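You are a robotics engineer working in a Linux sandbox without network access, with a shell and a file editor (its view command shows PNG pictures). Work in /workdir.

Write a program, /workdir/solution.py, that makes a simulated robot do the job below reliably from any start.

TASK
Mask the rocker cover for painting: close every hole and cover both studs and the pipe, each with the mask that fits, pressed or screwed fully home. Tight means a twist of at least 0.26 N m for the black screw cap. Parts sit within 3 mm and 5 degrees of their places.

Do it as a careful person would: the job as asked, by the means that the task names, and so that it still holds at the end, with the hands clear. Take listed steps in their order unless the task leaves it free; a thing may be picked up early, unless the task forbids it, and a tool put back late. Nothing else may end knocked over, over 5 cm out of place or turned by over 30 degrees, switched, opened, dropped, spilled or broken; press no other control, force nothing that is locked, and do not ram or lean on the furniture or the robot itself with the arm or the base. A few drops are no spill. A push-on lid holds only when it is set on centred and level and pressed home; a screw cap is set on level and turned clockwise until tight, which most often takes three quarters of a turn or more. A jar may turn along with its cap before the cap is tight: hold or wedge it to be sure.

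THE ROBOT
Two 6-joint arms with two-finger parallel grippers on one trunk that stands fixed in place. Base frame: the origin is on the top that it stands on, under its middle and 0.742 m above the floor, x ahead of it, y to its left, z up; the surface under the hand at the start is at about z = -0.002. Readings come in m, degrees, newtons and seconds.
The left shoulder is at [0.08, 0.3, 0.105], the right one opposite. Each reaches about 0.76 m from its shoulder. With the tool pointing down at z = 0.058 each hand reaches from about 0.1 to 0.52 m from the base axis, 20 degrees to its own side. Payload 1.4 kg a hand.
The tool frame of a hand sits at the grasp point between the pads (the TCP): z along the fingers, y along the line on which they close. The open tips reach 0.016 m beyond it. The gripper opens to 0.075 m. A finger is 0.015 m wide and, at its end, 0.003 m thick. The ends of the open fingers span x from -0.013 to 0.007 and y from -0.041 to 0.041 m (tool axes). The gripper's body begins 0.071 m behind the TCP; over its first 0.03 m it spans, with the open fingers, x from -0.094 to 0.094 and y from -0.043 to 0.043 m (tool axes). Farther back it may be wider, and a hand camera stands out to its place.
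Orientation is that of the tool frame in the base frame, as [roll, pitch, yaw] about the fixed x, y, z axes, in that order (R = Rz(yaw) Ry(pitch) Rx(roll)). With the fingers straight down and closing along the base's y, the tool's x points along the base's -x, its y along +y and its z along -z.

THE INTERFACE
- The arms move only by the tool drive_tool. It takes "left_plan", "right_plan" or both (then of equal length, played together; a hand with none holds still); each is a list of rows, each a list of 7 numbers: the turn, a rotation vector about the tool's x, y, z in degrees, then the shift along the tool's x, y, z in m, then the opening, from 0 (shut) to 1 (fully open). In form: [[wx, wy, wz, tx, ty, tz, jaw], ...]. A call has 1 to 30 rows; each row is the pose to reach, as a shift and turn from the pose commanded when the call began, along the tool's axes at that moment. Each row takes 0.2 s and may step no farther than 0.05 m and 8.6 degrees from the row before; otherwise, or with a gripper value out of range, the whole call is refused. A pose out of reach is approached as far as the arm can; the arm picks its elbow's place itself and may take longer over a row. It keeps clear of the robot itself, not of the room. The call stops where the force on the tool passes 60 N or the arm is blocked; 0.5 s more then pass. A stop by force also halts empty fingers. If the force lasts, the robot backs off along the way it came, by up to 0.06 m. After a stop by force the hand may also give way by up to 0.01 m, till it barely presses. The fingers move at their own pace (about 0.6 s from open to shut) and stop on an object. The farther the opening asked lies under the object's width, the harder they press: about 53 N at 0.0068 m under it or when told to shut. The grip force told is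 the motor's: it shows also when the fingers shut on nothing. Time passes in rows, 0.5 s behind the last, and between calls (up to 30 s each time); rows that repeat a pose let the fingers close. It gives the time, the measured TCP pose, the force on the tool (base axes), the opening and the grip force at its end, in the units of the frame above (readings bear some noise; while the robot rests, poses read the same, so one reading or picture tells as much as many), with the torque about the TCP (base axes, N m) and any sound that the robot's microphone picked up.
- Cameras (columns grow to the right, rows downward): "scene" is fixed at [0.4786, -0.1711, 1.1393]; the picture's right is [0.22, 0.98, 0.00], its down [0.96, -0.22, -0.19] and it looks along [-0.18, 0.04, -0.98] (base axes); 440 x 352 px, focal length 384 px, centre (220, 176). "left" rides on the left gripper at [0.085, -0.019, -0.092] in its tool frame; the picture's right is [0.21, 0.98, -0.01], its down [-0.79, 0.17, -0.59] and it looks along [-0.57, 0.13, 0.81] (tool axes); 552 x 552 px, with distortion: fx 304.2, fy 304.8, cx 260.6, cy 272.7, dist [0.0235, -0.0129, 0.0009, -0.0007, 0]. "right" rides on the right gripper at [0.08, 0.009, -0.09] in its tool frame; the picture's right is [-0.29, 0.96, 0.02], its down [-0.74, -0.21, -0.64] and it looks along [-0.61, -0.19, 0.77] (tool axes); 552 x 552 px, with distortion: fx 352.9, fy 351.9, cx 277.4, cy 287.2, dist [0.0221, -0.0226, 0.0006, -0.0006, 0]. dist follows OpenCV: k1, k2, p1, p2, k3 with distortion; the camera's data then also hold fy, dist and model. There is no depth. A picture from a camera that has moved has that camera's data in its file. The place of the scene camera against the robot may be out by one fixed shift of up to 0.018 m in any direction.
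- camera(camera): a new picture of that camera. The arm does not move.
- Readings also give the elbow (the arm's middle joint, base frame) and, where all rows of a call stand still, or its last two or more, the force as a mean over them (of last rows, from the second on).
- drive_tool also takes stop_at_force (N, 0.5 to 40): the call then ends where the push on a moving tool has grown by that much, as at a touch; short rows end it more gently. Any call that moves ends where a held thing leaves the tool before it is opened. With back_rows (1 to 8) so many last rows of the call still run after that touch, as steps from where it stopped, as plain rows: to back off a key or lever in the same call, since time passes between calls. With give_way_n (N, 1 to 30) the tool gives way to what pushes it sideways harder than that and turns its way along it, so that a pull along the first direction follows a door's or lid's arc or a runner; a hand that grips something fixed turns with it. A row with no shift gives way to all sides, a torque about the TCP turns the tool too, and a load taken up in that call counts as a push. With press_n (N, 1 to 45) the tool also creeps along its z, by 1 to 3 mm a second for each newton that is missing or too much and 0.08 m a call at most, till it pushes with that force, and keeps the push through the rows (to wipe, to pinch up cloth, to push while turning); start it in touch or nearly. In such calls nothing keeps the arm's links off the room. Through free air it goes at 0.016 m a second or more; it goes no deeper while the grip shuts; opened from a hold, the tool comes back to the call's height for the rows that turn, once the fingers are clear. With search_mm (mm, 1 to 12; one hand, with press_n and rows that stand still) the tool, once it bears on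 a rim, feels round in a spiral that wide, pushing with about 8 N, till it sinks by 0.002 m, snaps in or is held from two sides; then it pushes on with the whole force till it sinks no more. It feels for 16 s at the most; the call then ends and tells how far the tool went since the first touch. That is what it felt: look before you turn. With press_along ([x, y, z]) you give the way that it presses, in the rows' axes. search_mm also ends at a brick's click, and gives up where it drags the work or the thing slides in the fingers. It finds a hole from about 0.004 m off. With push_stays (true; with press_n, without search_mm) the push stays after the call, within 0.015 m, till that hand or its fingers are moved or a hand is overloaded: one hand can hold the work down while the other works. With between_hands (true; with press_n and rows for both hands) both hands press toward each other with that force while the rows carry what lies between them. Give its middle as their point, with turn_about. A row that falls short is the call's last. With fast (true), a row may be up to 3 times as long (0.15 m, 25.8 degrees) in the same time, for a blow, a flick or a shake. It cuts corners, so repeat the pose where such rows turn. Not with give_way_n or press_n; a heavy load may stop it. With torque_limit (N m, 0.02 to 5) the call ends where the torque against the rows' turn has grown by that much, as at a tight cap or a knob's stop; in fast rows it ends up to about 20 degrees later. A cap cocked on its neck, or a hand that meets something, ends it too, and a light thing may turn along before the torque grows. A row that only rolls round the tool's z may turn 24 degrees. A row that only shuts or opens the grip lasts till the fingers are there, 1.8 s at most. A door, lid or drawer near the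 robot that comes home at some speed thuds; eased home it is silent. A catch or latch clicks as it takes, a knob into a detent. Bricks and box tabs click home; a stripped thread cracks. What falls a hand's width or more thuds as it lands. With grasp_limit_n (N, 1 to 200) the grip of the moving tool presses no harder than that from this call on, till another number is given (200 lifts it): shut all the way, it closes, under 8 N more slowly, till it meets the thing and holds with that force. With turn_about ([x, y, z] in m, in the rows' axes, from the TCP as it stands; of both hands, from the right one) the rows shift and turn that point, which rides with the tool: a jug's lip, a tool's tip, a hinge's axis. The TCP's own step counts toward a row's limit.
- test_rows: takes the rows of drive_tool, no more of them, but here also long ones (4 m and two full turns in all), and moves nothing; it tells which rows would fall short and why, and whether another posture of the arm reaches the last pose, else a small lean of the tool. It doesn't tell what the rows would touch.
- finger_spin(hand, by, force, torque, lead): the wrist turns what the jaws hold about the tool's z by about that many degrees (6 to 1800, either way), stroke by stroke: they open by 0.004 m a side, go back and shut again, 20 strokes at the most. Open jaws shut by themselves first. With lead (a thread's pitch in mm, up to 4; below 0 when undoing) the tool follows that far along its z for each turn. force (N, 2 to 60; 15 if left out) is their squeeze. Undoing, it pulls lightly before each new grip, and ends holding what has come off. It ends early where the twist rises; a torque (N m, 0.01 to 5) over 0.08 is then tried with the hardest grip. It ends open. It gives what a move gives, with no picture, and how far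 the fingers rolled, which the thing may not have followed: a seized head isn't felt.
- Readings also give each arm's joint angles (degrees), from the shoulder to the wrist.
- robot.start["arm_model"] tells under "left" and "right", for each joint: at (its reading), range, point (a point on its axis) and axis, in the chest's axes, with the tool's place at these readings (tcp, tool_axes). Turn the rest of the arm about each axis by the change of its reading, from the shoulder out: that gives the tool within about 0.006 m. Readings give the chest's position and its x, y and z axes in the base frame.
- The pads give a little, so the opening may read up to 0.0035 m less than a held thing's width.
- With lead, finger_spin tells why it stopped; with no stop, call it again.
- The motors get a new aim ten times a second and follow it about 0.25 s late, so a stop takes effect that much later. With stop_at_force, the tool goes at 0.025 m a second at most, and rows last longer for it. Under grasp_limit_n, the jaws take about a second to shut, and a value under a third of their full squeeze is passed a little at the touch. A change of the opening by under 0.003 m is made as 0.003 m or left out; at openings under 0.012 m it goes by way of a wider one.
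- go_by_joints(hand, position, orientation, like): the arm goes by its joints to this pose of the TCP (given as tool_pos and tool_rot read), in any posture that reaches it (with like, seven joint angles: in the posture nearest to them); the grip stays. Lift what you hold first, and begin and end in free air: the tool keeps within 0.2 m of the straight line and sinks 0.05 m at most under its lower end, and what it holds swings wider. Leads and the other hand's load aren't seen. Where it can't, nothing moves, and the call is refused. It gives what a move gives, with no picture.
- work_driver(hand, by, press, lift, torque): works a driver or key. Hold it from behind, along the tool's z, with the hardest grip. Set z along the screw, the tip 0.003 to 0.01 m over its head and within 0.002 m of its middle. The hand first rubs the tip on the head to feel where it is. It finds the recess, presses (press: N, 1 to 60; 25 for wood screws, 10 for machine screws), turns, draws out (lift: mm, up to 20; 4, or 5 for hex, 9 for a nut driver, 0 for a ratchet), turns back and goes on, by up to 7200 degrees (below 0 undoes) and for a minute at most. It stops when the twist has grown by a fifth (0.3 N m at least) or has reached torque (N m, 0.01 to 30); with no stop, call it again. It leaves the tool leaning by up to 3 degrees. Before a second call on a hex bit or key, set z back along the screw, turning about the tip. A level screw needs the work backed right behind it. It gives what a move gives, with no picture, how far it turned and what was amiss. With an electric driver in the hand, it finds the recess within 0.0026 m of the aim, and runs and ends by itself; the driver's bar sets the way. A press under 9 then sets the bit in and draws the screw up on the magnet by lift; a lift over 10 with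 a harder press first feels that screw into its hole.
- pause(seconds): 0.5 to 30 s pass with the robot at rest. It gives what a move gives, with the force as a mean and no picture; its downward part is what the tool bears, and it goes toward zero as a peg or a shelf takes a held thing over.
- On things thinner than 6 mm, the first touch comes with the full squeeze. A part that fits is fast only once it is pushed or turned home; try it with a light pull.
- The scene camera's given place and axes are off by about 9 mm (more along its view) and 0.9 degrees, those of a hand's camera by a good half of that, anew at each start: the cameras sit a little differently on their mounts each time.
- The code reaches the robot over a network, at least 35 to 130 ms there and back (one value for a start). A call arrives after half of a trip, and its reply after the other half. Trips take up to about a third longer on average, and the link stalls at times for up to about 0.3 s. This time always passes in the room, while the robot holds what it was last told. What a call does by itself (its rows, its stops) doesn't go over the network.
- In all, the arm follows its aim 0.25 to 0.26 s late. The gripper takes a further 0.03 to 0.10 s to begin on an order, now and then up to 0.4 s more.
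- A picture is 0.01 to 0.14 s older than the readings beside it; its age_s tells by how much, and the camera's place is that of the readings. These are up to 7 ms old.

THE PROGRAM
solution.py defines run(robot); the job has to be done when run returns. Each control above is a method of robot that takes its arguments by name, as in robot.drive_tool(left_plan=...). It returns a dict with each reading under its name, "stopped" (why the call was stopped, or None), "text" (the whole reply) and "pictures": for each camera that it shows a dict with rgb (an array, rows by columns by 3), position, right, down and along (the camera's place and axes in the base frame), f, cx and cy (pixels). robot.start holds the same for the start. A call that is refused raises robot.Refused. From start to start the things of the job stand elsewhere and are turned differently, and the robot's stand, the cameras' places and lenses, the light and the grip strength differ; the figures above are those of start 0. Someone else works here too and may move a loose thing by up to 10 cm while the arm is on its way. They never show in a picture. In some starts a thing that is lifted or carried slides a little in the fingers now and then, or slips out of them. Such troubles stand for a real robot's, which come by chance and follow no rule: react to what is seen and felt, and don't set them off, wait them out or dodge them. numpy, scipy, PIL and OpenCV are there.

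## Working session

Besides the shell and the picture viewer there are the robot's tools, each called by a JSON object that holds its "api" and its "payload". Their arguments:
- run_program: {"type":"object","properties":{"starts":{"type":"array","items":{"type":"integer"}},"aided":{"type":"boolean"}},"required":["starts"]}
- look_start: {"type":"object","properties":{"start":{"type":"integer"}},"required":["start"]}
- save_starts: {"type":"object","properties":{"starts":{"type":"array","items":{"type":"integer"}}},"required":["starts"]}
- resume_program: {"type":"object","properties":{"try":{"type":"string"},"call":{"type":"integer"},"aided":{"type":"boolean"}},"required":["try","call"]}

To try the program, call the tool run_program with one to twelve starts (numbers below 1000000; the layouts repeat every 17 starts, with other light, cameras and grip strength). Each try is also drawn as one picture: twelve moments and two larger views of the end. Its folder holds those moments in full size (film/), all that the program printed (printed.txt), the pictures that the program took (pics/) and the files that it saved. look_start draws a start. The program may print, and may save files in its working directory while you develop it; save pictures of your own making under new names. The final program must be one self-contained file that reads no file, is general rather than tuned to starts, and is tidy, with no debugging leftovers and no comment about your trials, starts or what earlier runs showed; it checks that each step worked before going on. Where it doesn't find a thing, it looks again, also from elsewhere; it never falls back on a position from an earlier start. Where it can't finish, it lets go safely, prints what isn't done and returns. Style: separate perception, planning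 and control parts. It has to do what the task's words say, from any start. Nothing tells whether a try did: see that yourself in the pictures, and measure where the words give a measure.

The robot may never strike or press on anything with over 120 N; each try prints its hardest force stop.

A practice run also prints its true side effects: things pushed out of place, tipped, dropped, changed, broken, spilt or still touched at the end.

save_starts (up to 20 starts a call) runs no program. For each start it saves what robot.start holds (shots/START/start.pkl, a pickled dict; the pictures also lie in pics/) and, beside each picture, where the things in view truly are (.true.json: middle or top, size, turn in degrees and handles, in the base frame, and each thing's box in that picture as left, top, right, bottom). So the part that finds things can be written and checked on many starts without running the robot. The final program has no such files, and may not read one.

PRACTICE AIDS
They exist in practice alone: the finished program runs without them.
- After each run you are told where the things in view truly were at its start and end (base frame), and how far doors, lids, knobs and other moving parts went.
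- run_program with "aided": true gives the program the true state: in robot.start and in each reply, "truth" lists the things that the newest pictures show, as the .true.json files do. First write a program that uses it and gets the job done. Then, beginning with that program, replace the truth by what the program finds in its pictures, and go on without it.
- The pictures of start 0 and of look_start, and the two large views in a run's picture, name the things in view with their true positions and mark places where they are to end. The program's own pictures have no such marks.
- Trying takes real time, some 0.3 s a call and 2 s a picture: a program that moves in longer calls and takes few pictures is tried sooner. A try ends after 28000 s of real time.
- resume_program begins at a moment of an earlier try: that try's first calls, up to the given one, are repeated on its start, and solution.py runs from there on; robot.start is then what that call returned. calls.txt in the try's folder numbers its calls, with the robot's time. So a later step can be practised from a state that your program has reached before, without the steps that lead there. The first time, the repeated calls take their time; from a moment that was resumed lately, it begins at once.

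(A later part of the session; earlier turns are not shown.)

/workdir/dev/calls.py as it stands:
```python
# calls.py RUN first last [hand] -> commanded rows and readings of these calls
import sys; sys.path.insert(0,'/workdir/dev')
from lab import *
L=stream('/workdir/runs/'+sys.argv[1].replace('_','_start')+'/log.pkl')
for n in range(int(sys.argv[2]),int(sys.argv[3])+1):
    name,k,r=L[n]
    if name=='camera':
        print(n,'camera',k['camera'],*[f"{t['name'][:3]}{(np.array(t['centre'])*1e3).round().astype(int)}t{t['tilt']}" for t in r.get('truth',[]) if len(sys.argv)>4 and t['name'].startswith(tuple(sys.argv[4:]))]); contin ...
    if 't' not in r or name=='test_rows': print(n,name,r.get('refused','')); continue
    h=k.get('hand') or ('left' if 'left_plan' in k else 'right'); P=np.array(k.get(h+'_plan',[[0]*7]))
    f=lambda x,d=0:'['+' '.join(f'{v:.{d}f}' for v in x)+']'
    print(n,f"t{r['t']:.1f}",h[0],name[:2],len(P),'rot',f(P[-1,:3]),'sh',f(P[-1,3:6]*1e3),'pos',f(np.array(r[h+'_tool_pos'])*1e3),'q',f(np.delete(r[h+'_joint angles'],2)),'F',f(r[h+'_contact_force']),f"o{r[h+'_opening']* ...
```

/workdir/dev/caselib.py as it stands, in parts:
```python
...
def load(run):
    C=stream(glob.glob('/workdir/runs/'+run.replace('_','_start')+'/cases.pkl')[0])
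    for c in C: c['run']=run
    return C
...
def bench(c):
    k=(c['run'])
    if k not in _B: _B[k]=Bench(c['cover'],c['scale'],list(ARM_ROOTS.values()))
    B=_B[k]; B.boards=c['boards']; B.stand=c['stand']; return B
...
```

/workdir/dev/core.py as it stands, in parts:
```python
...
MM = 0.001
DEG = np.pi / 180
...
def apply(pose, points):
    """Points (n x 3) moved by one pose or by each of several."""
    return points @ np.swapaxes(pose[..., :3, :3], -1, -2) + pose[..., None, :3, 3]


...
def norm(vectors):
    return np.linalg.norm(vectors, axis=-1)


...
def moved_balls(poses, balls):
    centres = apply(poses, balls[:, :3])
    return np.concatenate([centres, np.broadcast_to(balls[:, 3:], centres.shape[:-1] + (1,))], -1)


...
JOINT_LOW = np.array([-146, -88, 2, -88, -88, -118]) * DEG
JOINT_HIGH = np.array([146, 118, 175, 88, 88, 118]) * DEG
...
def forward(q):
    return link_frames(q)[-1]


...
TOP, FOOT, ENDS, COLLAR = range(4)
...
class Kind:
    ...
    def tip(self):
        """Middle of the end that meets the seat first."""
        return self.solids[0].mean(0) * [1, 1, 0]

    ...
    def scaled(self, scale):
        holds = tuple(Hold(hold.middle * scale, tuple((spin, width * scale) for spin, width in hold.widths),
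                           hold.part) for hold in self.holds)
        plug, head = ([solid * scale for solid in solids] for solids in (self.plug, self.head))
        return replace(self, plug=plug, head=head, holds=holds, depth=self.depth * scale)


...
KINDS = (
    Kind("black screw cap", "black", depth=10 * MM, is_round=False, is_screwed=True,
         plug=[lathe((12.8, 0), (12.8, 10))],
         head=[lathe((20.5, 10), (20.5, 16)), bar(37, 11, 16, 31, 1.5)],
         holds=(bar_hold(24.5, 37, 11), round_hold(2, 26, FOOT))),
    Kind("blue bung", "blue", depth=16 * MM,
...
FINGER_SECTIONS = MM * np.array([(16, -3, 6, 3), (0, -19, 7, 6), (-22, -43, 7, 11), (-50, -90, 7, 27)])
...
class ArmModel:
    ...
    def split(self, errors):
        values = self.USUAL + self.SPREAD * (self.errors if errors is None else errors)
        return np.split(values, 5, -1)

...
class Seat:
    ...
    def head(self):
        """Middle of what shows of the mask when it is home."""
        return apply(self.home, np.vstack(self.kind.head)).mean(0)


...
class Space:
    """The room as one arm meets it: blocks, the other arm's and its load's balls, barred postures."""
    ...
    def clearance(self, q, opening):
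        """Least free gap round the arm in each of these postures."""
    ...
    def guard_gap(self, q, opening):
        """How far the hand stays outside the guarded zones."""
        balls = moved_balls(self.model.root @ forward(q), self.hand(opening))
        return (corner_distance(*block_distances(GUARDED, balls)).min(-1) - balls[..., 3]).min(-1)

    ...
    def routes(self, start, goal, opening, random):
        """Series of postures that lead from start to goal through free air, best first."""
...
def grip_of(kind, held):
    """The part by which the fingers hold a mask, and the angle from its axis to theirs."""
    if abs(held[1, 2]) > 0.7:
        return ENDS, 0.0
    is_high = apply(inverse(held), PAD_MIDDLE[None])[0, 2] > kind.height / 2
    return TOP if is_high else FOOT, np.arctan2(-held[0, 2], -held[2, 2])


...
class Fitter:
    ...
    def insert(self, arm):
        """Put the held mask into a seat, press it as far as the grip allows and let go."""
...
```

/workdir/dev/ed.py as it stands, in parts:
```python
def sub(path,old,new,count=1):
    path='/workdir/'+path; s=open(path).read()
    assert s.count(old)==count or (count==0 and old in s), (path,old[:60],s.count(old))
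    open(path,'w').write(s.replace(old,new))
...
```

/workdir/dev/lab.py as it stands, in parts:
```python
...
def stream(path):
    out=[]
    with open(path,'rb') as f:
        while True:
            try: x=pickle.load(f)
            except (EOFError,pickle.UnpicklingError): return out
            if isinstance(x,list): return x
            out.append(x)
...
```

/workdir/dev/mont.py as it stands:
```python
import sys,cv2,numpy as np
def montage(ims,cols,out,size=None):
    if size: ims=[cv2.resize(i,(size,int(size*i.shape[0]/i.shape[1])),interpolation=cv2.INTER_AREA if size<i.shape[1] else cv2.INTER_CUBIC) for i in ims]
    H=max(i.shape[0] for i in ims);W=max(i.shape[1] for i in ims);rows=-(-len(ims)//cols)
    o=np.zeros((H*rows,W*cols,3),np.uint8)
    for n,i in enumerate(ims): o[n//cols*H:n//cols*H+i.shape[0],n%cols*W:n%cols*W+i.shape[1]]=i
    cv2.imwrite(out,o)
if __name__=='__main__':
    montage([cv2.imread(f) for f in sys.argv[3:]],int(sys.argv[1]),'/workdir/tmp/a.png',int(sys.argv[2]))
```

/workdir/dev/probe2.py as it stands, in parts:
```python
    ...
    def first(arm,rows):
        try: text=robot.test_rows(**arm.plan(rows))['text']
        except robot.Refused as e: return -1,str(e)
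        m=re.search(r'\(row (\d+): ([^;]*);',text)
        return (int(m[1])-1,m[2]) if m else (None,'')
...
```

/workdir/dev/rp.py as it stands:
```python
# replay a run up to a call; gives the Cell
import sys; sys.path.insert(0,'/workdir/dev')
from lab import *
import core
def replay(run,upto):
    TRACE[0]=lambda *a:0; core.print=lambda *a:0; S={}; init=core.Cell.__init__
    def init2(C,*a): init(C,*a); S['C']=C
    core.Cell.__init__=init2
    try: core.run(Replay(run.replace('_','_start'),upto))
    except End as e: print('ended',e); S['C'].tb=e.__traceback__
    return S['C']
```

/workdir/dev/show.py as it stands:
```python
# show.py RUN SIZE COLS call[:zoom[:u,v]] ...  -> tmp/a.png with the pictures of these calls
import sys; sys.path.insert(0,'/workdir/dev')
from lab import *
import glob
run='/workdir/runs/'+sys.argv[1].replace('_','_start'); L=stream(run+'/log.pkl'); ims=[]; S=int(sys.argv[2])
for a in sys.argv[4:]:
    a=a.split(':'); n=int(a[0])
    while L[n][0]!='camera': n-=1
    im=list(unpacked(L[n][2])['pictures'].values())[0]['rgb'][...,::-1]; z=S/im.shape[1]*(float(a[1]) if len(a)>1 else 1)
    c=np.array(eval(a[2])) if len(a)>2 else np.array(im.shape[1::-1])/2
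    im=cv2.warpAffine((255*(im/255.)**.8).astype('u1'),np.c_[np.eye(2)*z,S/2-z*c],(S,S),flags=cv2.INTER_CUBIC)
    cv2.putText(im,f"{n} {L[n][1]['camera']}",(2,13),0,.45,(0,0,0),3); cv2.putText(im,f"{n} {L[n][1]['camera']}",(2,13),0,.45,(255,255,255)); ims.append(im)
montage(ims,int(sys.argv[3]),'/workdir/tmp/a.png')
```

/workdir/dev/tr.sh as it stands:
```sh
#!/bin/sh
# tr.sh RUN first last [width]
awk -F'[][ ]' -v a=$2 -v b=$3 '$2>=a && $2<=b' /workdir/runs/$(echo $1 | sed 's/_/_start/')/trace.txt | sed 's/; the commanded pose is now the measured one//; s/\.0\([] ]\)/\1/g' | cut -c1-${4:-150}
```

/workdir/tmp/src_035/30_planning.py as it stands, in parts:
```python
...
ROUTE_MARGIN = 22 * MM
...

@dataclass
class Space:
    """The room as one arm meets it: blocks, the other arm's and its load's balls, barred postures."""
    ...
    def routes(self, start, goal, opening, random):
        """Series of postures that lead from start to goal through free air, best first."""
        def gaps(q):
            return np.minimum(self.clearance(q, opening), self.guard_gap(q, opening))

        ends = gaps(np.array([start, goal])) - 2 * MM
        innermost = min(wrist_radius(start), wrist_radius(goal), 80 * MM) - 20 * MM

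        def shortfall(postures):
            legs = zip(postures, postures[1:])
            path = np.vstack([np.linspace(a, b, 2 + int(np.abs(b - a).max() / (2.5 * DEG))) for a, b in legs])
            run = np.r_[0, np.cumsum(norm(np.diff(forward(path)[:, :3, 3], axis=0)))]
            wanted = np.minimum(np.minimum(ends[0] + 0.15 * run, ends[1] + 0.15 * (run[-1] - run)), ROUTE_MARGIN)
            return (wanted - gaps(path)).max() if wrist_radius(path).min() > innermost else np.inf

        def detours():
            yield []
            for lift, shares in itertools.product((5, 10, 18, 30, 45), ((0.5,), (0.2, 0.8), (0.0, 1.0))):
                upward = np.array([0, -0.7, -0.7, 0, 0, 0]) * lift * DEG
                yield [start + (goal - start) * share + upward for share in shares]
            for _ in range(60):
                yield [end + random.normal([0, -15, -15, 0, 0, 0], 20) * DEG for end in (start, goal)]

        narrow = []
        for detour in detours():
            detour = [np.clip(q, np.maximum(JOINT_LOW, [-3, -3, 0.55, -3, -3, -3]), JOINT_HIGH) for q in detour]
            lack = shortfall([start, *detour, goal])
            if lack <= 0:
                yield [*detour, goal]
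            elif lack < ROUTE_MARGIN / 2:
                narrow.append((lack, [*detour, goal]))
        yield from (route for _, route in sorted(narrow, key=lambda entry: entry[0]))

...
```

```bash
cd /workdir && sh dev/tr.sh 036_182 405 440 170;  python dev/calls.py 036_182 411 436 | cut -c1-170; python dev/show.py 036_182 400 4 408 411 424 435; sh dev/tr.sh 036_165 375 420 150 | grep -v "press\|entry"; sh dev/tr.sh 036_173 800 900 | grep "seated.*yel\|PRINT"
```

```text
[405 t493] seated #36 blue tilt 1 ov 0.97/1.44 [-0.3 0 -0.5]
[405 t493] next orange sensor mask [529.2 29 12] 0.0418 1
[408 t497] examine #37 orange [521.3 28.9 15.7] tilt 18 ov 0.98/1.61 0
[408 t497] plan left 1.92 0 46.1 30 [-34 46 60 61 -29 -104]
[411 t502] examine #38 orange [522 29.1 14.5] tilt 19 ov 0.98/1.60 0
[422 t520] grip [-0.4 1 -0.4] 32.1 29.6 56.7
[424 t522] held #39 orange tilt 20 ov 0.95/1.15 [3.7 1.2 2.9 0.4 -11.2 -0]
[429 t534] stopped stopped in row 9 (left hand): the held thing left the tool []
[431 t535] SETBACK orange sensor mask stopped in row 9 (left hand): the held thing left the tool ['advance', 'set_down', 'approach', 'go', 'travel', 'travel', 'command']
[432 t535] held #40 orange tilt 46 ov 0.03/-0.22 [-3.4 -0.2 1 1.7 -0.4 -2.3]
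[435 t538] SETBACK orange sensor mask it has slipped out of the fingers ['advance', 'see_held']
[435 t538] next orange sensor mask [110.8 -55.4 10] 0 1
[440 t547] examine #41 orange [109 -46.4 47.2] tilt 86 ov 0.55/0.34 23.5
[440 t547] SETBACK orange sensor mask there is no such mask where it seemed to be ['pick', 'examine']
[440 t547] next red pipe cap [409.9 121 35.5] 0.0205 1
411 camera left
412 t505.4 l dr 5 rot [2 4 -1] sh [-6 -4 12] pos [510 40 46] q [34 45 62 61 117 104] F [3 -3 1] o46.0  
413 t507.2 l dr 6 rot [-2 -0 1] sh [5 9 32] pos [516 36 41] q [34 45 64 58 117 103] F [-1 -2 5] o46.0  
414 t508.9 l dr 5 rot [-2 -2 1] sh [-7 7 3] pos [516 37 41] q [34 45 64 58 117 103] F [1 -2 5] o46.0  
415 t510.6 l dr 5 rot [0 -0 -0] sh [-0 -0 0] pos [517 37 40] q [34 45 64 57 117 103] F [-1 -1 7] o46.4  
416 t512.3 l dr 6 rot [4 1 -2] sh [-4 -18 -46] pos [508 41 48] q [34 44 62 61 117 104] F [0 1 -1] o46.0  
417 t513.4 l dr 2 rot [1 2 -1] sh [5 -6 -1] pos [510 39 51] q [34 44 62 61 117 104] F [-1 0 -1] o46.0  
418 t515.1 l dr 6 rot [-5 -1 3] sh [1 26 43] pos [511 48 34] q [33 45 65 59 117 103] F [-0 1 2] o46.0  
419 t516.7 l dr 5 rot [2 -1 -0] sh [0 -13 -8] pos [514 43 35] q [34 45 64 58 117 103] F [-1 2 -0] o46.0  
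420 t517.7 l dr 2 rot [0 -0 -0] sh [-1 -1 0] pos [514 44 35] q [34 45 64 58 117 103] F [-3 2 0] o46.0  
421 t518.6 l dr 2 rot [0 0 -0] sh [0 -1 -0] pos [516 42 36] q [34 45 64 58 117 103] F [-2 1 0] o46.0  
422 t520.4 l dr 5 rot [-0 -0 0] sh [0 0 0] pos [518 43 36] q [34 45 64 58 117 103] F [-1 -0 1] o29.6  
423 t522.4 l dr 7 rot [1 0 -1] sh [-32 -19 -54] pos [519 45 84] q [33 45 54 68 117 103] F [-1 -0 -1] o29.6  
424 camera left
425 test_rows 
426 t526.8 r dr 10 rot [15 -27 25] sh [-38 -167 -177] pos [304 -392 297] q [-21 -21 88 70 89 -1] F [-0 1 -1] o29.6  
427 test_rows 
428 t531.3 l dr 19 rot [70 19 41] sh [-41 103 -469] pos [232 -3 470] q [62 -11 62 56 106 55] F [-0 -1 2] o29.6  
429 t533.9 l dr 19 rot [-14 58 55] sh [341 249 25] pos [112 -29 352] q [82 -21 90 46 97 20] F [-0 0 1] o0.0 thud stopped in row 9 (left hand): the held thing left the too
430 t534.6 l go 1 rot [0 0 0] sh [0 0 0] pos [112 -29 352] q [82 -21 90 46 97 20] F [0 0 1] o0.0 thud, thud 
431 t535.4 r go 1 rot [0 0 0] sh [0 0 0] pos [304 -392 297] q [-21 -21 88 70 89 -1] F [0 -0 0] o29.6 thud, thud 
432 camera left
433 t538.2 l dr 5 rot [0 -0 0] sh [0 0 0] pos [112 -29 352] q [82 -21 90 46 97 20] F [-0 -0 0] o46.0  
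434 camera left
435 camera scene
436 test_rows 
[376 t466] seated #36 blue tilt 1 ov 0.95/1.45 [-0.3 0.1 -0.5]
[376 t466] next orange sensor mask [516.1 34.9 12] 0.0136 1
[379 t470] examine #37 orange [510.3 35.2 13.9] tilt 19 ov 0.98/1.57 0
[379 t470] plan left 1.87 0 46.1 30 [-33 45 62 58 -27 -102]
[382 t474] examine #38 orange [509 35.8 13.6] tilt 19 ov 0.98/1.59 0
[386 t483] grip [0.6 -0.6 -1] 32.1 29.5 57
[388 t485] held #39 orange tilt 20 ov 0.96/1.42 [-0.8 1 0.6 2.5 -0.2 1.5]
[396 t499] set down orange sensor mask [138.4 -1.4 15.9]
[399 t503] next orange sensor mask [138.4 -1.4 15.9] 0 2
[402 t505] examine #40 orange [140.6 6.2 16.4] tilt 18 ov 0.91/1.57 0
[402 t505] plan right 1.33 0 26.9 10 [64 34 83 76 -2 40]
[408 t519] examine #41 orange [140.4 4.5 17] tilt 19 ov 0.94/1.52 0
[412 t528] grip [0.8 -0.3 -1.4] 12.9 11.2 57
[414 t530] held #42 orange tilt 19 ov 0.94/1.23 [-0.5 -0.9 0.3 -1 -0.1 -0.2]
[417 t533] held #43 orange tilt 2 ov 0.97/1.30 [-0.1 0.5 0.1 1.4 0 -0.4]
[811 t1059] seated #111 yellow tilt 2 ov 0.95/1.30 [0.4 -0.1 -0.7]
[814 t1062] seated #112 yellow tilt 3 ov 0.98/1.37 [0.6 -0.4 1.5]
[817 t1066] seated #113 yellow tilt 1 ov 0.98/1.33 [-0 0.2 -2]
[846 t1093] seated #122 yellow tilt 0 ov 0.97/1.35 [-0 -0 -0.6]
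[849 t1096] seated #123 yellow tilt 1 ov 0.97/1.30 [0.2 -0.1 -0.6]
[856 t1105] PRINT All masks are home.
```

View /workdir/tmp/a.png

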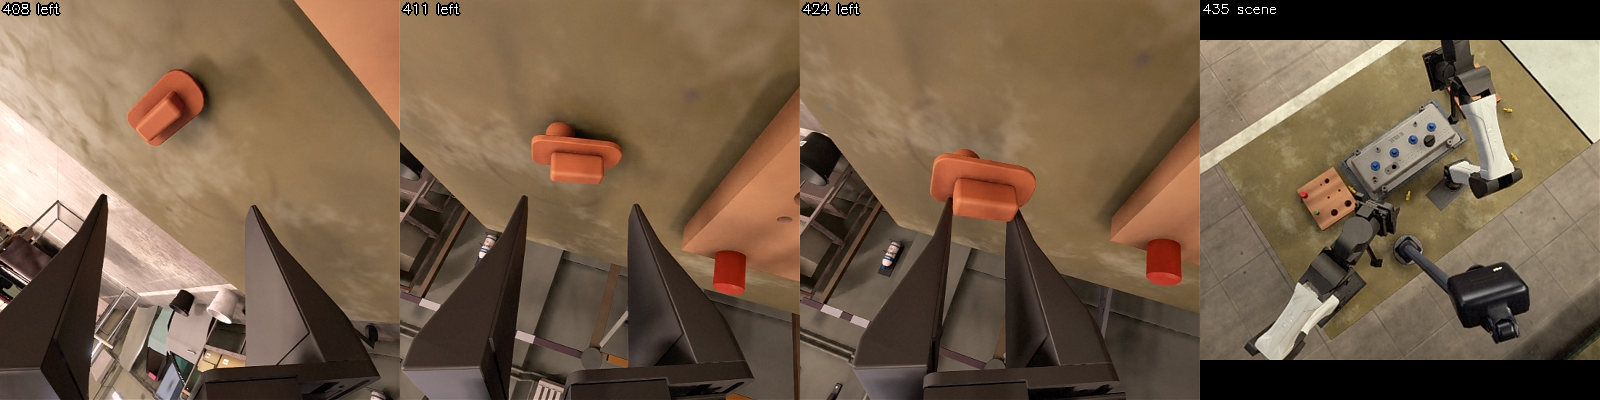

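```bash
cd /workdir && cat dev/caselib.py | head -30; cat dev/calls.py; cat > tmp/t4.py <<'E'
import sys,glob,os,re; sys.path.insert(0,'/workdir/dev')
from caselib import *
out=[]
for d in sorted(glob.glob('/workdir/runs/03[0-6]_start*')):
    if not os.path.exists(d+'/cases.pkl'): continue
    run=d.split('/')[-1].replace('start',''); C=load(run)
    for i,c in enumerate(C):
        if c['tag']=='held': out.append((run,c['call'],c['kind'],c['scale'],c['args'][0],c['args'][1],c['args'][2],c['args'][3],i>0 and C[i-1]['tag']=='held'))
pickle.dump(out,open('/workdir/tmp/helds.pkl','wb')); print(len(out))
E
python tmp/t4.py; grep -h "left the tool" runs/03[0-6]_start*/trace.txt | grep SETBACK | sed 's/.*SETBACK \([a-z]*\).*\[/\1 /' | sort | uniq -c | sort -rn
```

```text
import sys; sys.path.insert(0,'/workdir/dev')
from lab import *
import core,cases,glob
def load(run):
    C=stream(glob.glob('/workdir/runs/'+run.replace('_','_start')+'/cases.pkl')[0])
    for c in C: c['run']=run
    return C
_B={}
def bench(c):
    k=(c['run'])
    if k not in _B: _B[k]=Bench(c['cover'],c['scale'],list(ARM_ROOTS.values()))
    B=_B[k]; B.boards=c['boards']; B.stand=c['stand']; return B
def kind_of(c): return [k for k in bench(c).kinds if k.name==c['kind']][0]
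def truth_of(c,near):
    t0=[t for t in c['truth0'] if t['name']=='rocker cover'][0]; z0=min(t['foot_top_z'][0] for t in c['truth0'] if t['name']=='mask board')
    W=c['cover']@inverse(shift(*t0['centre'][:2],z0)@turn('z',t0['yaw']*DEG))
    T=[(apply(W,np.array([t['centre']]))[0],t['tilt']) for t in c['truth'] if t['name']==c['kind']]
    return min(T,key=lambda t:norm(t[0]-near),default=(np.full(3,np.nan),np.nan))
def point_of(c):
    k=kind_of(c); a=c['args']
    return apply(a[0]@a[1],k.middle[None])[0] if c['tag']=='held' else apply(a[0],k.middle[None])[0] if c['tag']=='seated' else a[0]
def crop(im,v,p,size=170,r=.03):
    c=v.project(p[None])[0]; z=size/2/(r/norm(p-v.eye)*v.focal[0]); return cv2.warpAffine(im,np.c_[np.eye(2)*z,size/2-z*c],(size,size),flags=cv2.INTER_CUBIC)
# calls.py RUN first last [hand] -> commanded rows and readings of these calls
import sys; sys.path.insert(0,'/workdir/dev')
from lab import *
L=stream('/workdir/runs/'+sys.argv[1].replace('_','_start')+'/log.pkl')
for n in range(int(sys.argv[2]),int(sys.argv[3])+1):
    name,k,r=L[n]
    if name=='camera':
        print(n,'camera',k['camera'],*[f"{t['name'][:3]}{(np.array(t['centre'])*1e3).round().astype(int)}t{t['tilt']}" for t in r.get('truth',[]) if len(sys.argv)>4 and t['name'].startswith(tuple(sys.argv[4:]))]); continue
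    if 't' not in r or name=='test_rows': print(n,name,r.get('refused','')); continue
    h=k.get('hand') or ('left' if 'left_plan' in k else 'right'); P=np.array(k.get(h+'_plan',[[0]*7]))
    f=lambda x,d=0:'['+' '.join(f'{v:.{d}f}' for v in x)+']'
    print(n,f"t{r['t']:.1f}",h[0],name[:2],len(P),'rot',f(P[-1,:3]),'sh',f(P[-1,3:6]*1e3),'pos',f(np.array(r[h+'_tool_pos'])*1e3),'q',f(np.delete(r[h+'_joint angles'],2)),'F',f(r[h+'_contact_force']),f"o{r[h+'_opening']*1e3:.1f}",r.get('heard') or '',(r['stopped'] or '')[:60])
3937
      2 yellow 'pick', 'lift', 'reach', 'travel', 'command']
      2 yellow 'advance', 'hand_over', 'go', 'travel', 'travel', 'command']
      2 blue 'advance', 'insert', 'bring_over', 'approach', 'go', 'travel', 'travel', 'command']
      1 yellow 'pick', 'rise', 'reach', 'travel', 'command']
      1 orange 'advance', 'set_down', 'approach', 'go', 'travel', 'travel', 'command']
      1 orange 'advance', 'insert', 'bring_over', 'approach', 'go', 'travel', 'travel', 'command']
      1 green 'pick', 'lift', 'reach', 'travel', 'command']
      1 green 'advance', 'hand_over', 'release', 'set_jaw', 'command']
      1 blue 'pick', 'rise', 'reach', 'travel', 'command']
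```

```bash
cd /workdir && cat > tmp/t5.py <<'E'
import sys,glob,os,re; sys.path.insert(0,'/workdir/dev')
from lab import *
import core
from core import *
H=pickle.load(open('/workdir/tmp/helds.pkl','rb'))
def depth(kind,held):
    part=grip_of(kind,held)[0]
    if part==ENDS: return np.nan
    if not kind.plug: zs=np.linspace(0,kind.height,20); x=0
    elif part==TOP: zs=np.linspace(kind.head[1][:,2].min(),kind.height,20); x=0
    else: zs=np.linspace(0,kind.depth,20); x=kind.tip[0]
    p=apply(held,np.c_[0*zs+x,0*zs,zs]); lo=np.interp(-p[:,2],-FINGER_SECTIONS[:,0],FINGER_SECTIONS[:,1])
    return np.minimum(np.minimum(.016-p[:,2],.0065-p[:,0]),p[:,0]-lo).max()*1000
D={}
for run,call,name,sc,tool,held,op,pushed,follows in H:
    k=[k for k in KINDS if k.name==name][0].scaled(sc); d=depth(k,held)
    if op<.003: print('DROP',run,call,name,round(d,1),follows,'z',round(tool[2,3],2))
    elif follows and not pushed:
        D.setdefault(name,[]).append(d)
        if d<2.5: print('low',run,call,name,round(d,1))
for n,d in D.items(): print(n,len(d),np.nanpercentile(d,[0,2,10,50]).round(1))
Z=[]
for d in sorted(glob.glob('/workdir/runs/03[3-6]_start*')):
    L=stream(d+'/log.pkl'); top={}
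    for n,(name,k,r) in enumerate(L):
        if name!='drive_tool' or 't' not in r: 
            continue
        h='left' if 'left_plan' in k else 'right'
        if n>20 and prev[h+'_opening']>.003 and prev[h+'_gripper_force']>.7:
            P=np.array(k[h+'_plan']); R=Rotation.from_euler('xyz',prev[h+'_tool_rot'],degrees=True)
            top[h]=max(top.get(h,(0,)),(prev[h+'_tool_pos'][2]+R.apply(P[:,3:6])[:,2].max(),d[-12:],n))
        elif h in top: Z.append(top.pop(h))
        prev=r
print(len(Z),np.percentile([z[0] for z in Z],[10,50,75,90,97,100])); print([(round(z[0],2),*z[1:]) for z in sorted(Z)[-12:]])
E
python tmp/t5.py
```

```text
low 030_101 694 yellow bung 1.2
low 030_101 860 yellow bung 1.8
DROP 030_109 154 blue bung 7.4 False z 0.09
low 030_111 910 yellow bung 2.5
low 030_112 693 yellow bung 2.4
low 032_113 461 green stud cap 1.3
low 032_125 573 yellow bung 2.4
low 032_147 829 yellow bung 2.2
low 032_42 475 green stud cap 2.0
low 033_147 1220 yellow bung 0.9
low 033_150 643 yellow bung 0.6
low 033_150 882 yellow bung 1.3
DROP 033_151 291 blue bung 8.6 True z 0.12
low 033_151 844 yellow bung -0.1
low 033_152 651 yellow bung 2.1
low 033_154 465 orange sensor mask 1.8
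low 033_154 890 yellow bung 1.4
low 033_155 298 blue bung 1.3
low 033_157 798 yellow bung 2.1
low 033_157 801 yellow bung 2.4
low 033_157 806 yellow bung 2.4
low 033_158 802 yellow bung 2.0
low 034_159 679 yellow bung 2.3
low 034_159 759 yellow bung 2.5
low 034_164 732 yellow bung 2.1
DROP 034_47 669 yellow bung 6.0 False z 0.06
low 034_48 711 yellow bung -0.5
low 034_48 778 yellow bung 1.8
low 034_48 852 yellow bung 1.6
DROP 034_49 381 orange sensor mask 7.4 True z 0.17
low 034_49 625 yellow bung 0.5
DROP 035_167 532 blue bung 5.4 True z 0.14
low 035_167 788 yellow bung 1.7
low 035_167 873 yellow bung 2.0
low 035_167 946 yellow bung -0.5
low 035_168 1518 orange sensor mask 0.3
low 035_168 1532 orange sensor mask -12.1
low 035_168 1593 orange sensor mask 0.8
low 035_168 1607 orange sensor mask 1.5
low 035_168 1621 orange sensor mask 1.0
low 035_168 1635 orange sensor mask 1.6
low 035_168 1649 orange sensor mask 2.0
low 035_168 1663 orange sensor mask 2.2
low 035_168 1678 orange sensor mask 2.3
low 035_168 1692 orange sensor mask 2.1
low 035_168 1706 orange sensor mask 2.4
low 035_168 1734 orange sensor mask 1.7
low 035_168 1750 orange sensor mask 2.2
low 035_168 1764 orange sensor mask 2.3
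low 035_168 1797 orange sensor mask 2.5
low 035_169 494 yellow bung 2.4
DROP 035_169 799 yellow bung nan False z 0.06
DROP 035_169 874 yellow bung 6.9 False z 0.07
low 035_171 153 black screw cap 0.9
low 035_171 158 black screw cap 0.6
low 035_171 802 yellow bung 2.1
low 035_171 883 yellow bung 2.0
low 035_171 939 yellow bung 2.0
low 035_199 846 yellow bung 0.8
low 035_50 510 yellow bung 2.2
low 035_50 922 yellow bung -0.1
low 036_168 718 yellow bung 1.9
low 036_169 650 yellow bung 1.6
DROP 036_169 723 yellow bung 7.5 True z 0.08
DROP 036_174 702 yellow bung 7.1 True z 0.11
low 036_175 609 yellow bung 0.5
DROP 036_182 432 orange sensor mask 3.5 True z 0.34
low 036_52 980 yellow bung 2.2
black screw cap 250 [0.6 4.7 5.5 6.9]
blue bung 234 [1.3 3.8 5.1 6.9]
orange sensor mask 179 [-12.1   1.3   2.8   5.2]
red pipe cap 82 [4.2 4.7 5.3 6.6]
green stud cap 227 [1.3 2.9 4.6 6.7]
yellow bung 809 [-0.5  1.8  3.8  6.3]
985 [0.1  0.13 0.16 0.2  0.27 0.61]
[(np.float64(0.42), '/034_start48', 727), (np.float64(0.42), '034_start163', 396), (np.float64(0.43), '034_start159', 771), (np.float64(0.43), '/034_start47', 703), (np.float64(0.45), '/034_start48', 809), (np.float64(0.46), '034_start164', 689), (np.float64(0.47), '033_start157', 305), (np.float64(0.48), '036_start182', 428), (np.float64(0.52), '036_start173', 633), (np.float64(0.58), '033_start147', 1173), (np.float64(0.6), '/035_start51', 830), (np.float64(0.61), '034_start160', 783)]
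```

```bash
cd /workdir && cat > dev/routes.py <<'E'
# routes.py RUN : records the route problems of a run
import sys; sys.path.insert(0,'/workdir/dev')
from rp import *
import copy
P=[]; routes=core.Space.routes
def routes2(S,start,goal,opening,random):
    P.append(copy.deepcopy((S,start,goal,opening))); return routes(S,start,goal,opening,random)
core.Space.routes=routes2
replay(sys.argv[1],len(stream('/workdir/runs/'+sys.argv[1].replace('_','_start')+'/log.pkl'))-40)
pickle.dump(P,open('/workdir/tmp/routes_%s.pkl'%sys.argv[1],'wb')); print(sys.argv[1],len(P))
E
time (for s in 182 173 165 168 169 172 174 175; do echo 036_$s; done | OMP_NUM_THREADS=1 xargs -P2 -n1 python dev/routes.py)
```

```text
ended (827, 'drive_tool')
036_173 97
ended (974, 'test_rows')
036_182 151
ended (843, 'test_rows')
036_165 114
ended (854, 'test_rows')
036_168 104
ended (972, 'camera')
036_169 123
ended (908, 'camera')
036_172 106
ended (837, 'test_rows')
036_175 105
ended (944, 'camera')
036_174 111
real	5m29.063s
user	10m45.930s
sys	0m3.827s
```

```bash
cd /workdir && sed -n 138,232p src/00_geometry.py; cat > tmp/t6.py <<'E'
import sys,glob,os,re,time; sys.path.insert(0,'/workdir/dev')
from lab import *
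import core
from core import *
R=[]; t=time.time()
for f in sorted(glob.glob('/workdir/tmp/routes_*.pkl')):
    for i,(S,a,b,o) in enumerate(pickle.load(open(f,'rb'))):
        if not len(S.load): continue
        r=next(S.routes(a,b,o,np.random.default_rng(0)),None)
        if r is None: print('none',f[-7:-4],i); continue
        p=[a,*r]; path=np.vstack([np.linspace(x,y,20) for x,y in zip(p,p[1:])]); L=moved_balls(S.model.tool(path),S.load)[:,0]
        R.append((L[:,2].max(),norm(np.diff(L[:,:3],axis=0)).sum(),L[:,0].min()-min(L[[0,-1],0]),L[:,0].max()-max(L[[0,-1],0])))
        if R[-1][0]>.25 or R[-1][2]<-.05 or R[-1][3]>.12: print(f[-7:-4],i,len(r),np.round(R[-1],2),(a/DEG).round().astype(int),(b/DEG).round().astype(int),L[0,:3].round(2),L[-1,:3].round(2),(S.clearance(np.array([a,b]),o)/MM).round(),(S.guard_gap(np.array([a,b]),o)/MM).round())
R=np.array(R); print(len(R),np.percentile(R[:,0],[50,75,90,97,100]).round(3),R[:,1].mean(),time.time()-t)
E
python tmp/t6.py
```

```text
def moved_balls(poses, balls):
    centres = apply(poses, balls[:, :3])
    return np.concatenate([centres, np.broadcast_to(balls[:, 3:], centres.shape[:-1] + (1,))], -1)


def ball_gaps(first, second):
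    """Least gap between two sets of balls."""
    a, b = first[..., :3], second[..., :3]
    squares = (a * a).sum(-1)[..., None] + (b * b).sum(-1)[..., None, :] - 2 * a @ np.swapaxes(b, -1, -2)
    return (np.sqrt(np.abs(squares)) - first[..., 3:] - second[..., None, :, 3]).min((-1, -2))


# ======================================================================================
# The arms' nominal kinematics
# ======================================================================================

SHOULDER_OFFSET, UPPER_ARM, FOREARM, WRIST = 0.02, 0.264, 0.25224, 0.074
FOREARM_BEND = -13.76 * DEG
TCP_OFFSET = np.array([0.044, 0.0, 0.1663])
JOINT_LOW = np.array([-146, -88, 2, -88, -88, -118]) * DEG
JOINT_HIGH = np.array([146, 118, 175, 88, 88, 118]) * DEG
JOINT_STIFFNESS = np.array([80.0, 80.0, 80.0, 10.0, 10.0, 10.0])
FULL_OPENING = 0.075


def link_frames(q):
    """Frames of shoulder, elbow, wrist pitch, wrist centre and tool, from the arm's root."""
    q = np.moveaxis(q, -1, 0)
    shoulder = turn("z", q[0]) @ shift(SHOULDER_OFFSET) @ turn("y", q[1])
    elbow = shoulder @ shift(z=UPPER_ARM) @ turn("y", q[2] + FOREARM_BEND)
    pitch = elbow @ shift(z=FOREARM) @ turn("y", q[3] - FOREARM_BEND)
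    wrist = pitch @ shift(z=WRIST) @ turn("x", q[4])
    return shoulder, elbow, pitch, wrist, wrist @ turn("z", q[5]) @ shift(*TCP_OFFSET)


def forward(q):
    return link_frames(q)[-1]


def solve_joints(tool):
    """Joint angles that give these tool poses; NaN where the arm is too short."""
    wrist = tool[..., :3, 3] - tool[..., :3, :3] @ TCP_OFFSET
    yaw = np.arctan2(wrist[..., 1], wrist[..., 0])
    local = turn("z", -yaw) @ tool
    pitch = np.arctan2(local[..., 0, 2], local[..., 2, 2]) % (2 * np.pi)
    swing = -np.arcsin(np.clip(local[..., 1, 2], -1, 1))
    roll = np.arctan2(local[..., 1, 0], local[..., 1, 1])
    out = norm(wrist[..., :2]) - SHOULDER_OFFSET - WRIST * np.sin(pitch)
    up = wrist[..., 2] - WRIST * np.cos(pitch)
    cosine = (out ** 2 + up ** 2 - UPPER_ARM ** 2 - FOREARM ** 2) / (2 * UPPER_ARM * FOREARM)
    bend = np.arccos(np.where(np.abs(cosine) < 1, cosine, np.nan))
    lift = np.arctan2(out, up) - np.arctan2(FOREARM * np.sin(bend), UPPER_ARM + FOREARM * np.cos(bend))
    elbow = bend - FOREARM_BEND
    return np.stack([yaw, lift, elbow, pitch - lift - elbow, swing, roll], -1)


def wrist_radius(q):
    """How far the wrist lies ahead of the arm's upright axis."""
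    slopes = np.cumsum(q[..., 1:4], -1) + [0, FOREARM_BEND, 0]
    return SHOULDER_OFFSET + np.sin(slopes) @ [UPPER_ARM, FOREARM, WRIST]


def joint_room(q):
    """Angle left to a joint's limit, a stretched elbow or a wrist over the root; negative if out of reach."""
    room = np.minimum(np.minimum(q - JOINT_LOW, JOINT_HIGH - q).min(-1), (wrist_radius(q) - 40 * MM) / UPPER_ARM)
    return np.nan_to_num(np.minimum(room, (q[..., 2] + FOREARM_BEND - 15 * DEG) / 2), nan=-1.0)


def reading_doubt(q):
    """How much farther than usual the tool may lie from its reading, which is poor near singular postures."""
    steadiness = np.cos(q[..., 4]) / np.maximum(np.abs(np.cos(q[..., 1:4].sum(-1))), np.cos(q[..., 4]))
    return 22 * MM * np.clip(1 - wrist_radius(q) * steadiness / 0.14, 0, 1)


def jacobian(q, point=np.zeros(3)):
    """Motion of a point of the tool, and the tool's turn, for each joint, in the root's axes."""
    shoulder, elbow, pitch, wrist, tool = link_frames(q)
    tip = apply(tool, point[None])[0]
    axes = np.array([UP, shoulder[:3, 1], elbow[:3, 1], pitch[:3, 1], wrist[:3, 0], wrist[:3, 2]])
    origins = np.array([np.zeros(3)] + [frame[:3, 3] for frame in (shoulder, elbow, pitch, wrist, wrist)])
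    return np.vstack([np.cross(axes, tip - origins).T, axes.T])


def gravity_torques(q):
    """Rough torque of the arm's own weight about each joint, in N m."""
    pitch = q[..., 1:4].sum(-1)
    wrist = (0.95 + 0.5 * np.cos(q[..., 4])) * np.sin(pitch)
    elbow = wrist + 4.7 * np.sin(q[..., 1] + q[..., 2] + FOREARM_BEND)
    shoulder = elbow + 7.6 * np.sin(q[..., 1])
    swing = 0.5 * np.cos(pitch) * np.sin(q[..., 4])
    return np.stack([0 * pitch, shoulder, elbow, wrist, swing, 0 * pitch], -1)


165 105 3 [0.2  0.65 0.   0.12] [ 85 -24 145  18  30 -68] [-31 -24 127  76 -10 -51] [ 0.18 -0.03  0.11] [ 0.16 -0.4   0.09] [39. 13.] [52. 30.]
168 74 3 [0.35 0.72 0.   0.06] [ 61  -3 145 -20   9 -94] [ 10 -19 125  72  -8 -46] [0.29 0.03 0.11] [ 0.2  -0.28  0.08] [20. 13.] [139.  41.]
168 80 3 [0.19 0.94 0.   0.15] [-72  22  99  81  -9  24] [ 71   5 118  31  20 -96] [ 0.15 -0.53  0.05] [0.25 0.04 0.1 ] [22. 19.] [110. 106.]
169 63 3 [0.14 0.74 0.   0.15] [-59  35  64  75   0   5] [49 30 67 78 -2  6] [ 0.27 -0.61  0.08] [ 0.31 -0.01  0.1 ] [41. 10.] [217. 204.]
169 96 3 [0.36 0.73 0.   0.06] [ 14  -3 150 -43 -48  37] [-16  -5 118  73  -6  30] [ 0.38 -0.05  0.11] [ 0.25 -0.29  0.08] [ 7. 13.] [128.  84.]
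173 72 3 [ 0.53  1.05 -0.04  0.11] [-28   2 132 -13  26 -59] [ -1  -1 113  68  -1 -75] [0.39 0.01 0.12] [0.31 0.27 0.08] [23. 13.] [194. 144.]
174 93 3 [0.25 0.76 0.   0.12] [-30  -6 135  81 -17 104] [ 47  36  78  53 -49  30] [ 0.22 -0.27  0.05] [0.24 0.11 0.09] [33. 48.] [ 15. 151.]
174 96 3 [0.57 1.13 0.   0.01] [-93  -8 135  59 -45  68] [-72  54  42  34 -13 -12] [0.23 0.12 0.11] [ 0.3  -0.3   0.08] [26. 13.] [53. 79.]
175 79 3 [0.26 0.49 0.   0.08] [ 18 -19 148  -6 -40  47] [-21  -5 118  74  -6  60] [ 0.32 -0.06  0.12] [ 0.28 -0.31  0.09] [28. 13.] [112. 102.]
182 54 3 [ 0.48  1.25 -0.01  0.02] [ -33   45   54   68  -27 -103] [-82   2 113  46  -6 -19] [0.53 0.03 0.06] [ 0.11 -0.02  0.05] [29. 23.] [372.  33.]
182 73 3 [0.16 1.14 0.   0.14] [ -70   19   98   67    0 -104] [ 35  49  66  45 -54  93] [ 0.12 -0.68  0.05] [0.36 0.13 0.11] [34. 24.] [183. 268.]
182 91 2 [0.13 0.98 0.   0.13] [-93  -4 123  63  -1 -84] [ 35  32  84  55 -48  48] [-0.03 -0.56  0.05] [0.28 0.05 0.11] [35. 53.] [ 92. 232.]
149 [0.13 0.15 0.17 0.31 0.57] 0.37442692507574876 2.526118516921997
```

```bash
cd /workdir && cat > tmp/e5.py <<'E'
import sys; sys.path.insert(0,'/workdir/dev')
from ed import sub
P='src/30_planning.py'
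sub(P,'''        def detours():
            yield []
            for lift, shares in itertools.product((5, 10, 18, 30, 45), ((0.5,), (0.2, 0.8), (0.0, 1.0))):
                upward = np.array([0, -0.7, -0.7, 0, 0, 0]) * lift * DEG
                yield [start + (goal - start) * share + upward for share in shares]
            for _ in range(60):
                yield [end + random.normal([0, -15, -15, 0, 0, 0], 20) * DEG for end in (start, goal)]

        narrow = []
        for detour in detours():
            detour = [np.clip(q, np.maximum(JOINT_LOW, [-3, -3, 0.55, -3, -3, -3]), JOINT_HIGH) for q in detour]
            lack = shortfall([start, *detour, goal])
            if lack <= 0:
                yield [*detour, goal]
            elif lack < ROUTE_MARGIN / 2:
                narrow.append((lack, [*detour, goal]))
''','''        lowest, narrow = np.maximum(JOINT_LOW, [-3, -3, 0.55, -3, -3, -3]), []
        ways = [[start, *(np.clip(q, lowest, JOINT_HIGH) for q in detour), goal]
                for detour in detours(start, goal, random, 300 if len(self.load) else 0)]
        for way in sorted(ways, key=fall_risk) if len(self.load) else ways:
            lack = shortfall(way)
            if lack <= 0:
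                yield way[1:]
            elif lack < ROUTE_MARGIN / 2:
                narrow.append((lack, way[1:]))
''')
sub(P,'''@dataclass
class Space:''','''def detours(start, goal, random, slight_ones):
    """Postures to pass through on the way from start to goal: none, higher ones, and random ones."""
    upward = np.array([0, -0.7, -0.7, 0, 0, 0]) * DEG
    yield []
    for lift, shares in itertools.product((5, 10, 18, 30, 45), ((0.5,), (0.2, 0.8), (0.0, 1.0))):
        yield [start + (goal - start) * share + upward * lift for share in shares]
    for _ in range(slight_ones):
        shares = random.uniform(0, 1, (3, 6)) * [[0.25], [0.6], [0.1]] + [[0], [0.2], [0.9]]
        yield start + (goal - start) * shares + upward * random.uniform(2, 20) * random.uniform(0.2, 1, (3, 1))
    for _ in range(60):
        yield [end + random.normal([0, -15, -15, 0, 0, 0], 20) * DEG for end in (start, goal)]


def fall_risk(postures):
    """Grows with the height and the length of a way; a mask that falls from high up may bounce off the bench."""
    places = forward(np.vstack([np.linspace(a, b, 8) for a, b in zip(postures, postures[1:])]))[:, :3, 3]
    return places[:, 2].max() + 0.3 * norm(np.diff(places, axis=0)).sum() + 0.02 * len(postures)


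@dataclass
class Space:''')
E
python tmp/e5.py; sh dev/build.sh; python tmp/t6.py
```

```text
168 80 4 [0.14 0.78 0.   0.13] [-72  22  99  81  -9  24] [ 71   5 118  31  20 -96] [ 0.15 -0.53  0.05] [0.25 0.04 0.1 ] [22. 19.] [110. 106.]
169 63 4 [0.11 0.72 0.   0.14] [-59  35  64  75   0   5] [49 30 67 78 -2  6] [ 0.27 -0.61  0.08] [ 0.31 -0.01  0.1 ] [41. 10.] [217. 204.]
173 72 3 [ 0.2   0.53 -0.06  0.  ] [-28   2 132 -13  26 -59] [ -1  -1 113  68  -1 -75] [0.39 0.01 0.12] [0.31 0.27 0.08] [23. 13.] [194. 144.]
182 91 2 [0.13 0.98 0.   0.13] [-93  -4 123  63  -1 -84] [ 35  32  84  55 -48  48] [-0.03 -0.56  0.05] [0.28 0.05 0.11] [35. 53.] [ 92. 232.]
149 [0.12 0.14 0.15 0.16 0.22] 0.3380397487360807 22.625219345092773
```

```bash
cd /workdir && cat > tmp/e6.py <<'E'
import sys; sys.path.insert(0,'/workdir/dev')
from ed import sub
P='src/30_planning.py'
sub(P,'''        lowest, narrow = np.maximum(JOINT_LOW, [-3, -3, 0.55, -3, -3, -3]), []
''','''        lowest, narrow, next_rank = np.maximum(JOINT_LOW, [-3, -3, 0.55, -3, -3, -3]), [], 0
''')
sub(P,'''        for way in sorted(ways, key=fall_risk) if len(self.load) else ways:
            lack = shortfall(way)
            if lack <= 0:
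''','''        ranks = map(fall_risk, ways) if len(self.load) else range(len(ways))
        for rank, way in sorted(zip(ranks, ways), key=lambda entry: entry[0]):
            lack = shortfall(way) if rank >= next_rank else np.inf
            if lack <= 0:
                next_rank = rank + 0.04
''')
sub(P,'"""Series of postures that lead from start to goal through free air, best first."""','"""Unlike series of postures that lead from start to goal through free air, best first."""')
E
python tmp/e6.py; sh dev/build.sh; python dev/lint.py | grep -v "unused const"; python tmp/t6.py | tail -1
```

```text
149 [0.12 0.14 0.15 0.16 0.22] 0.3380397487360807 23.706878185272217
```

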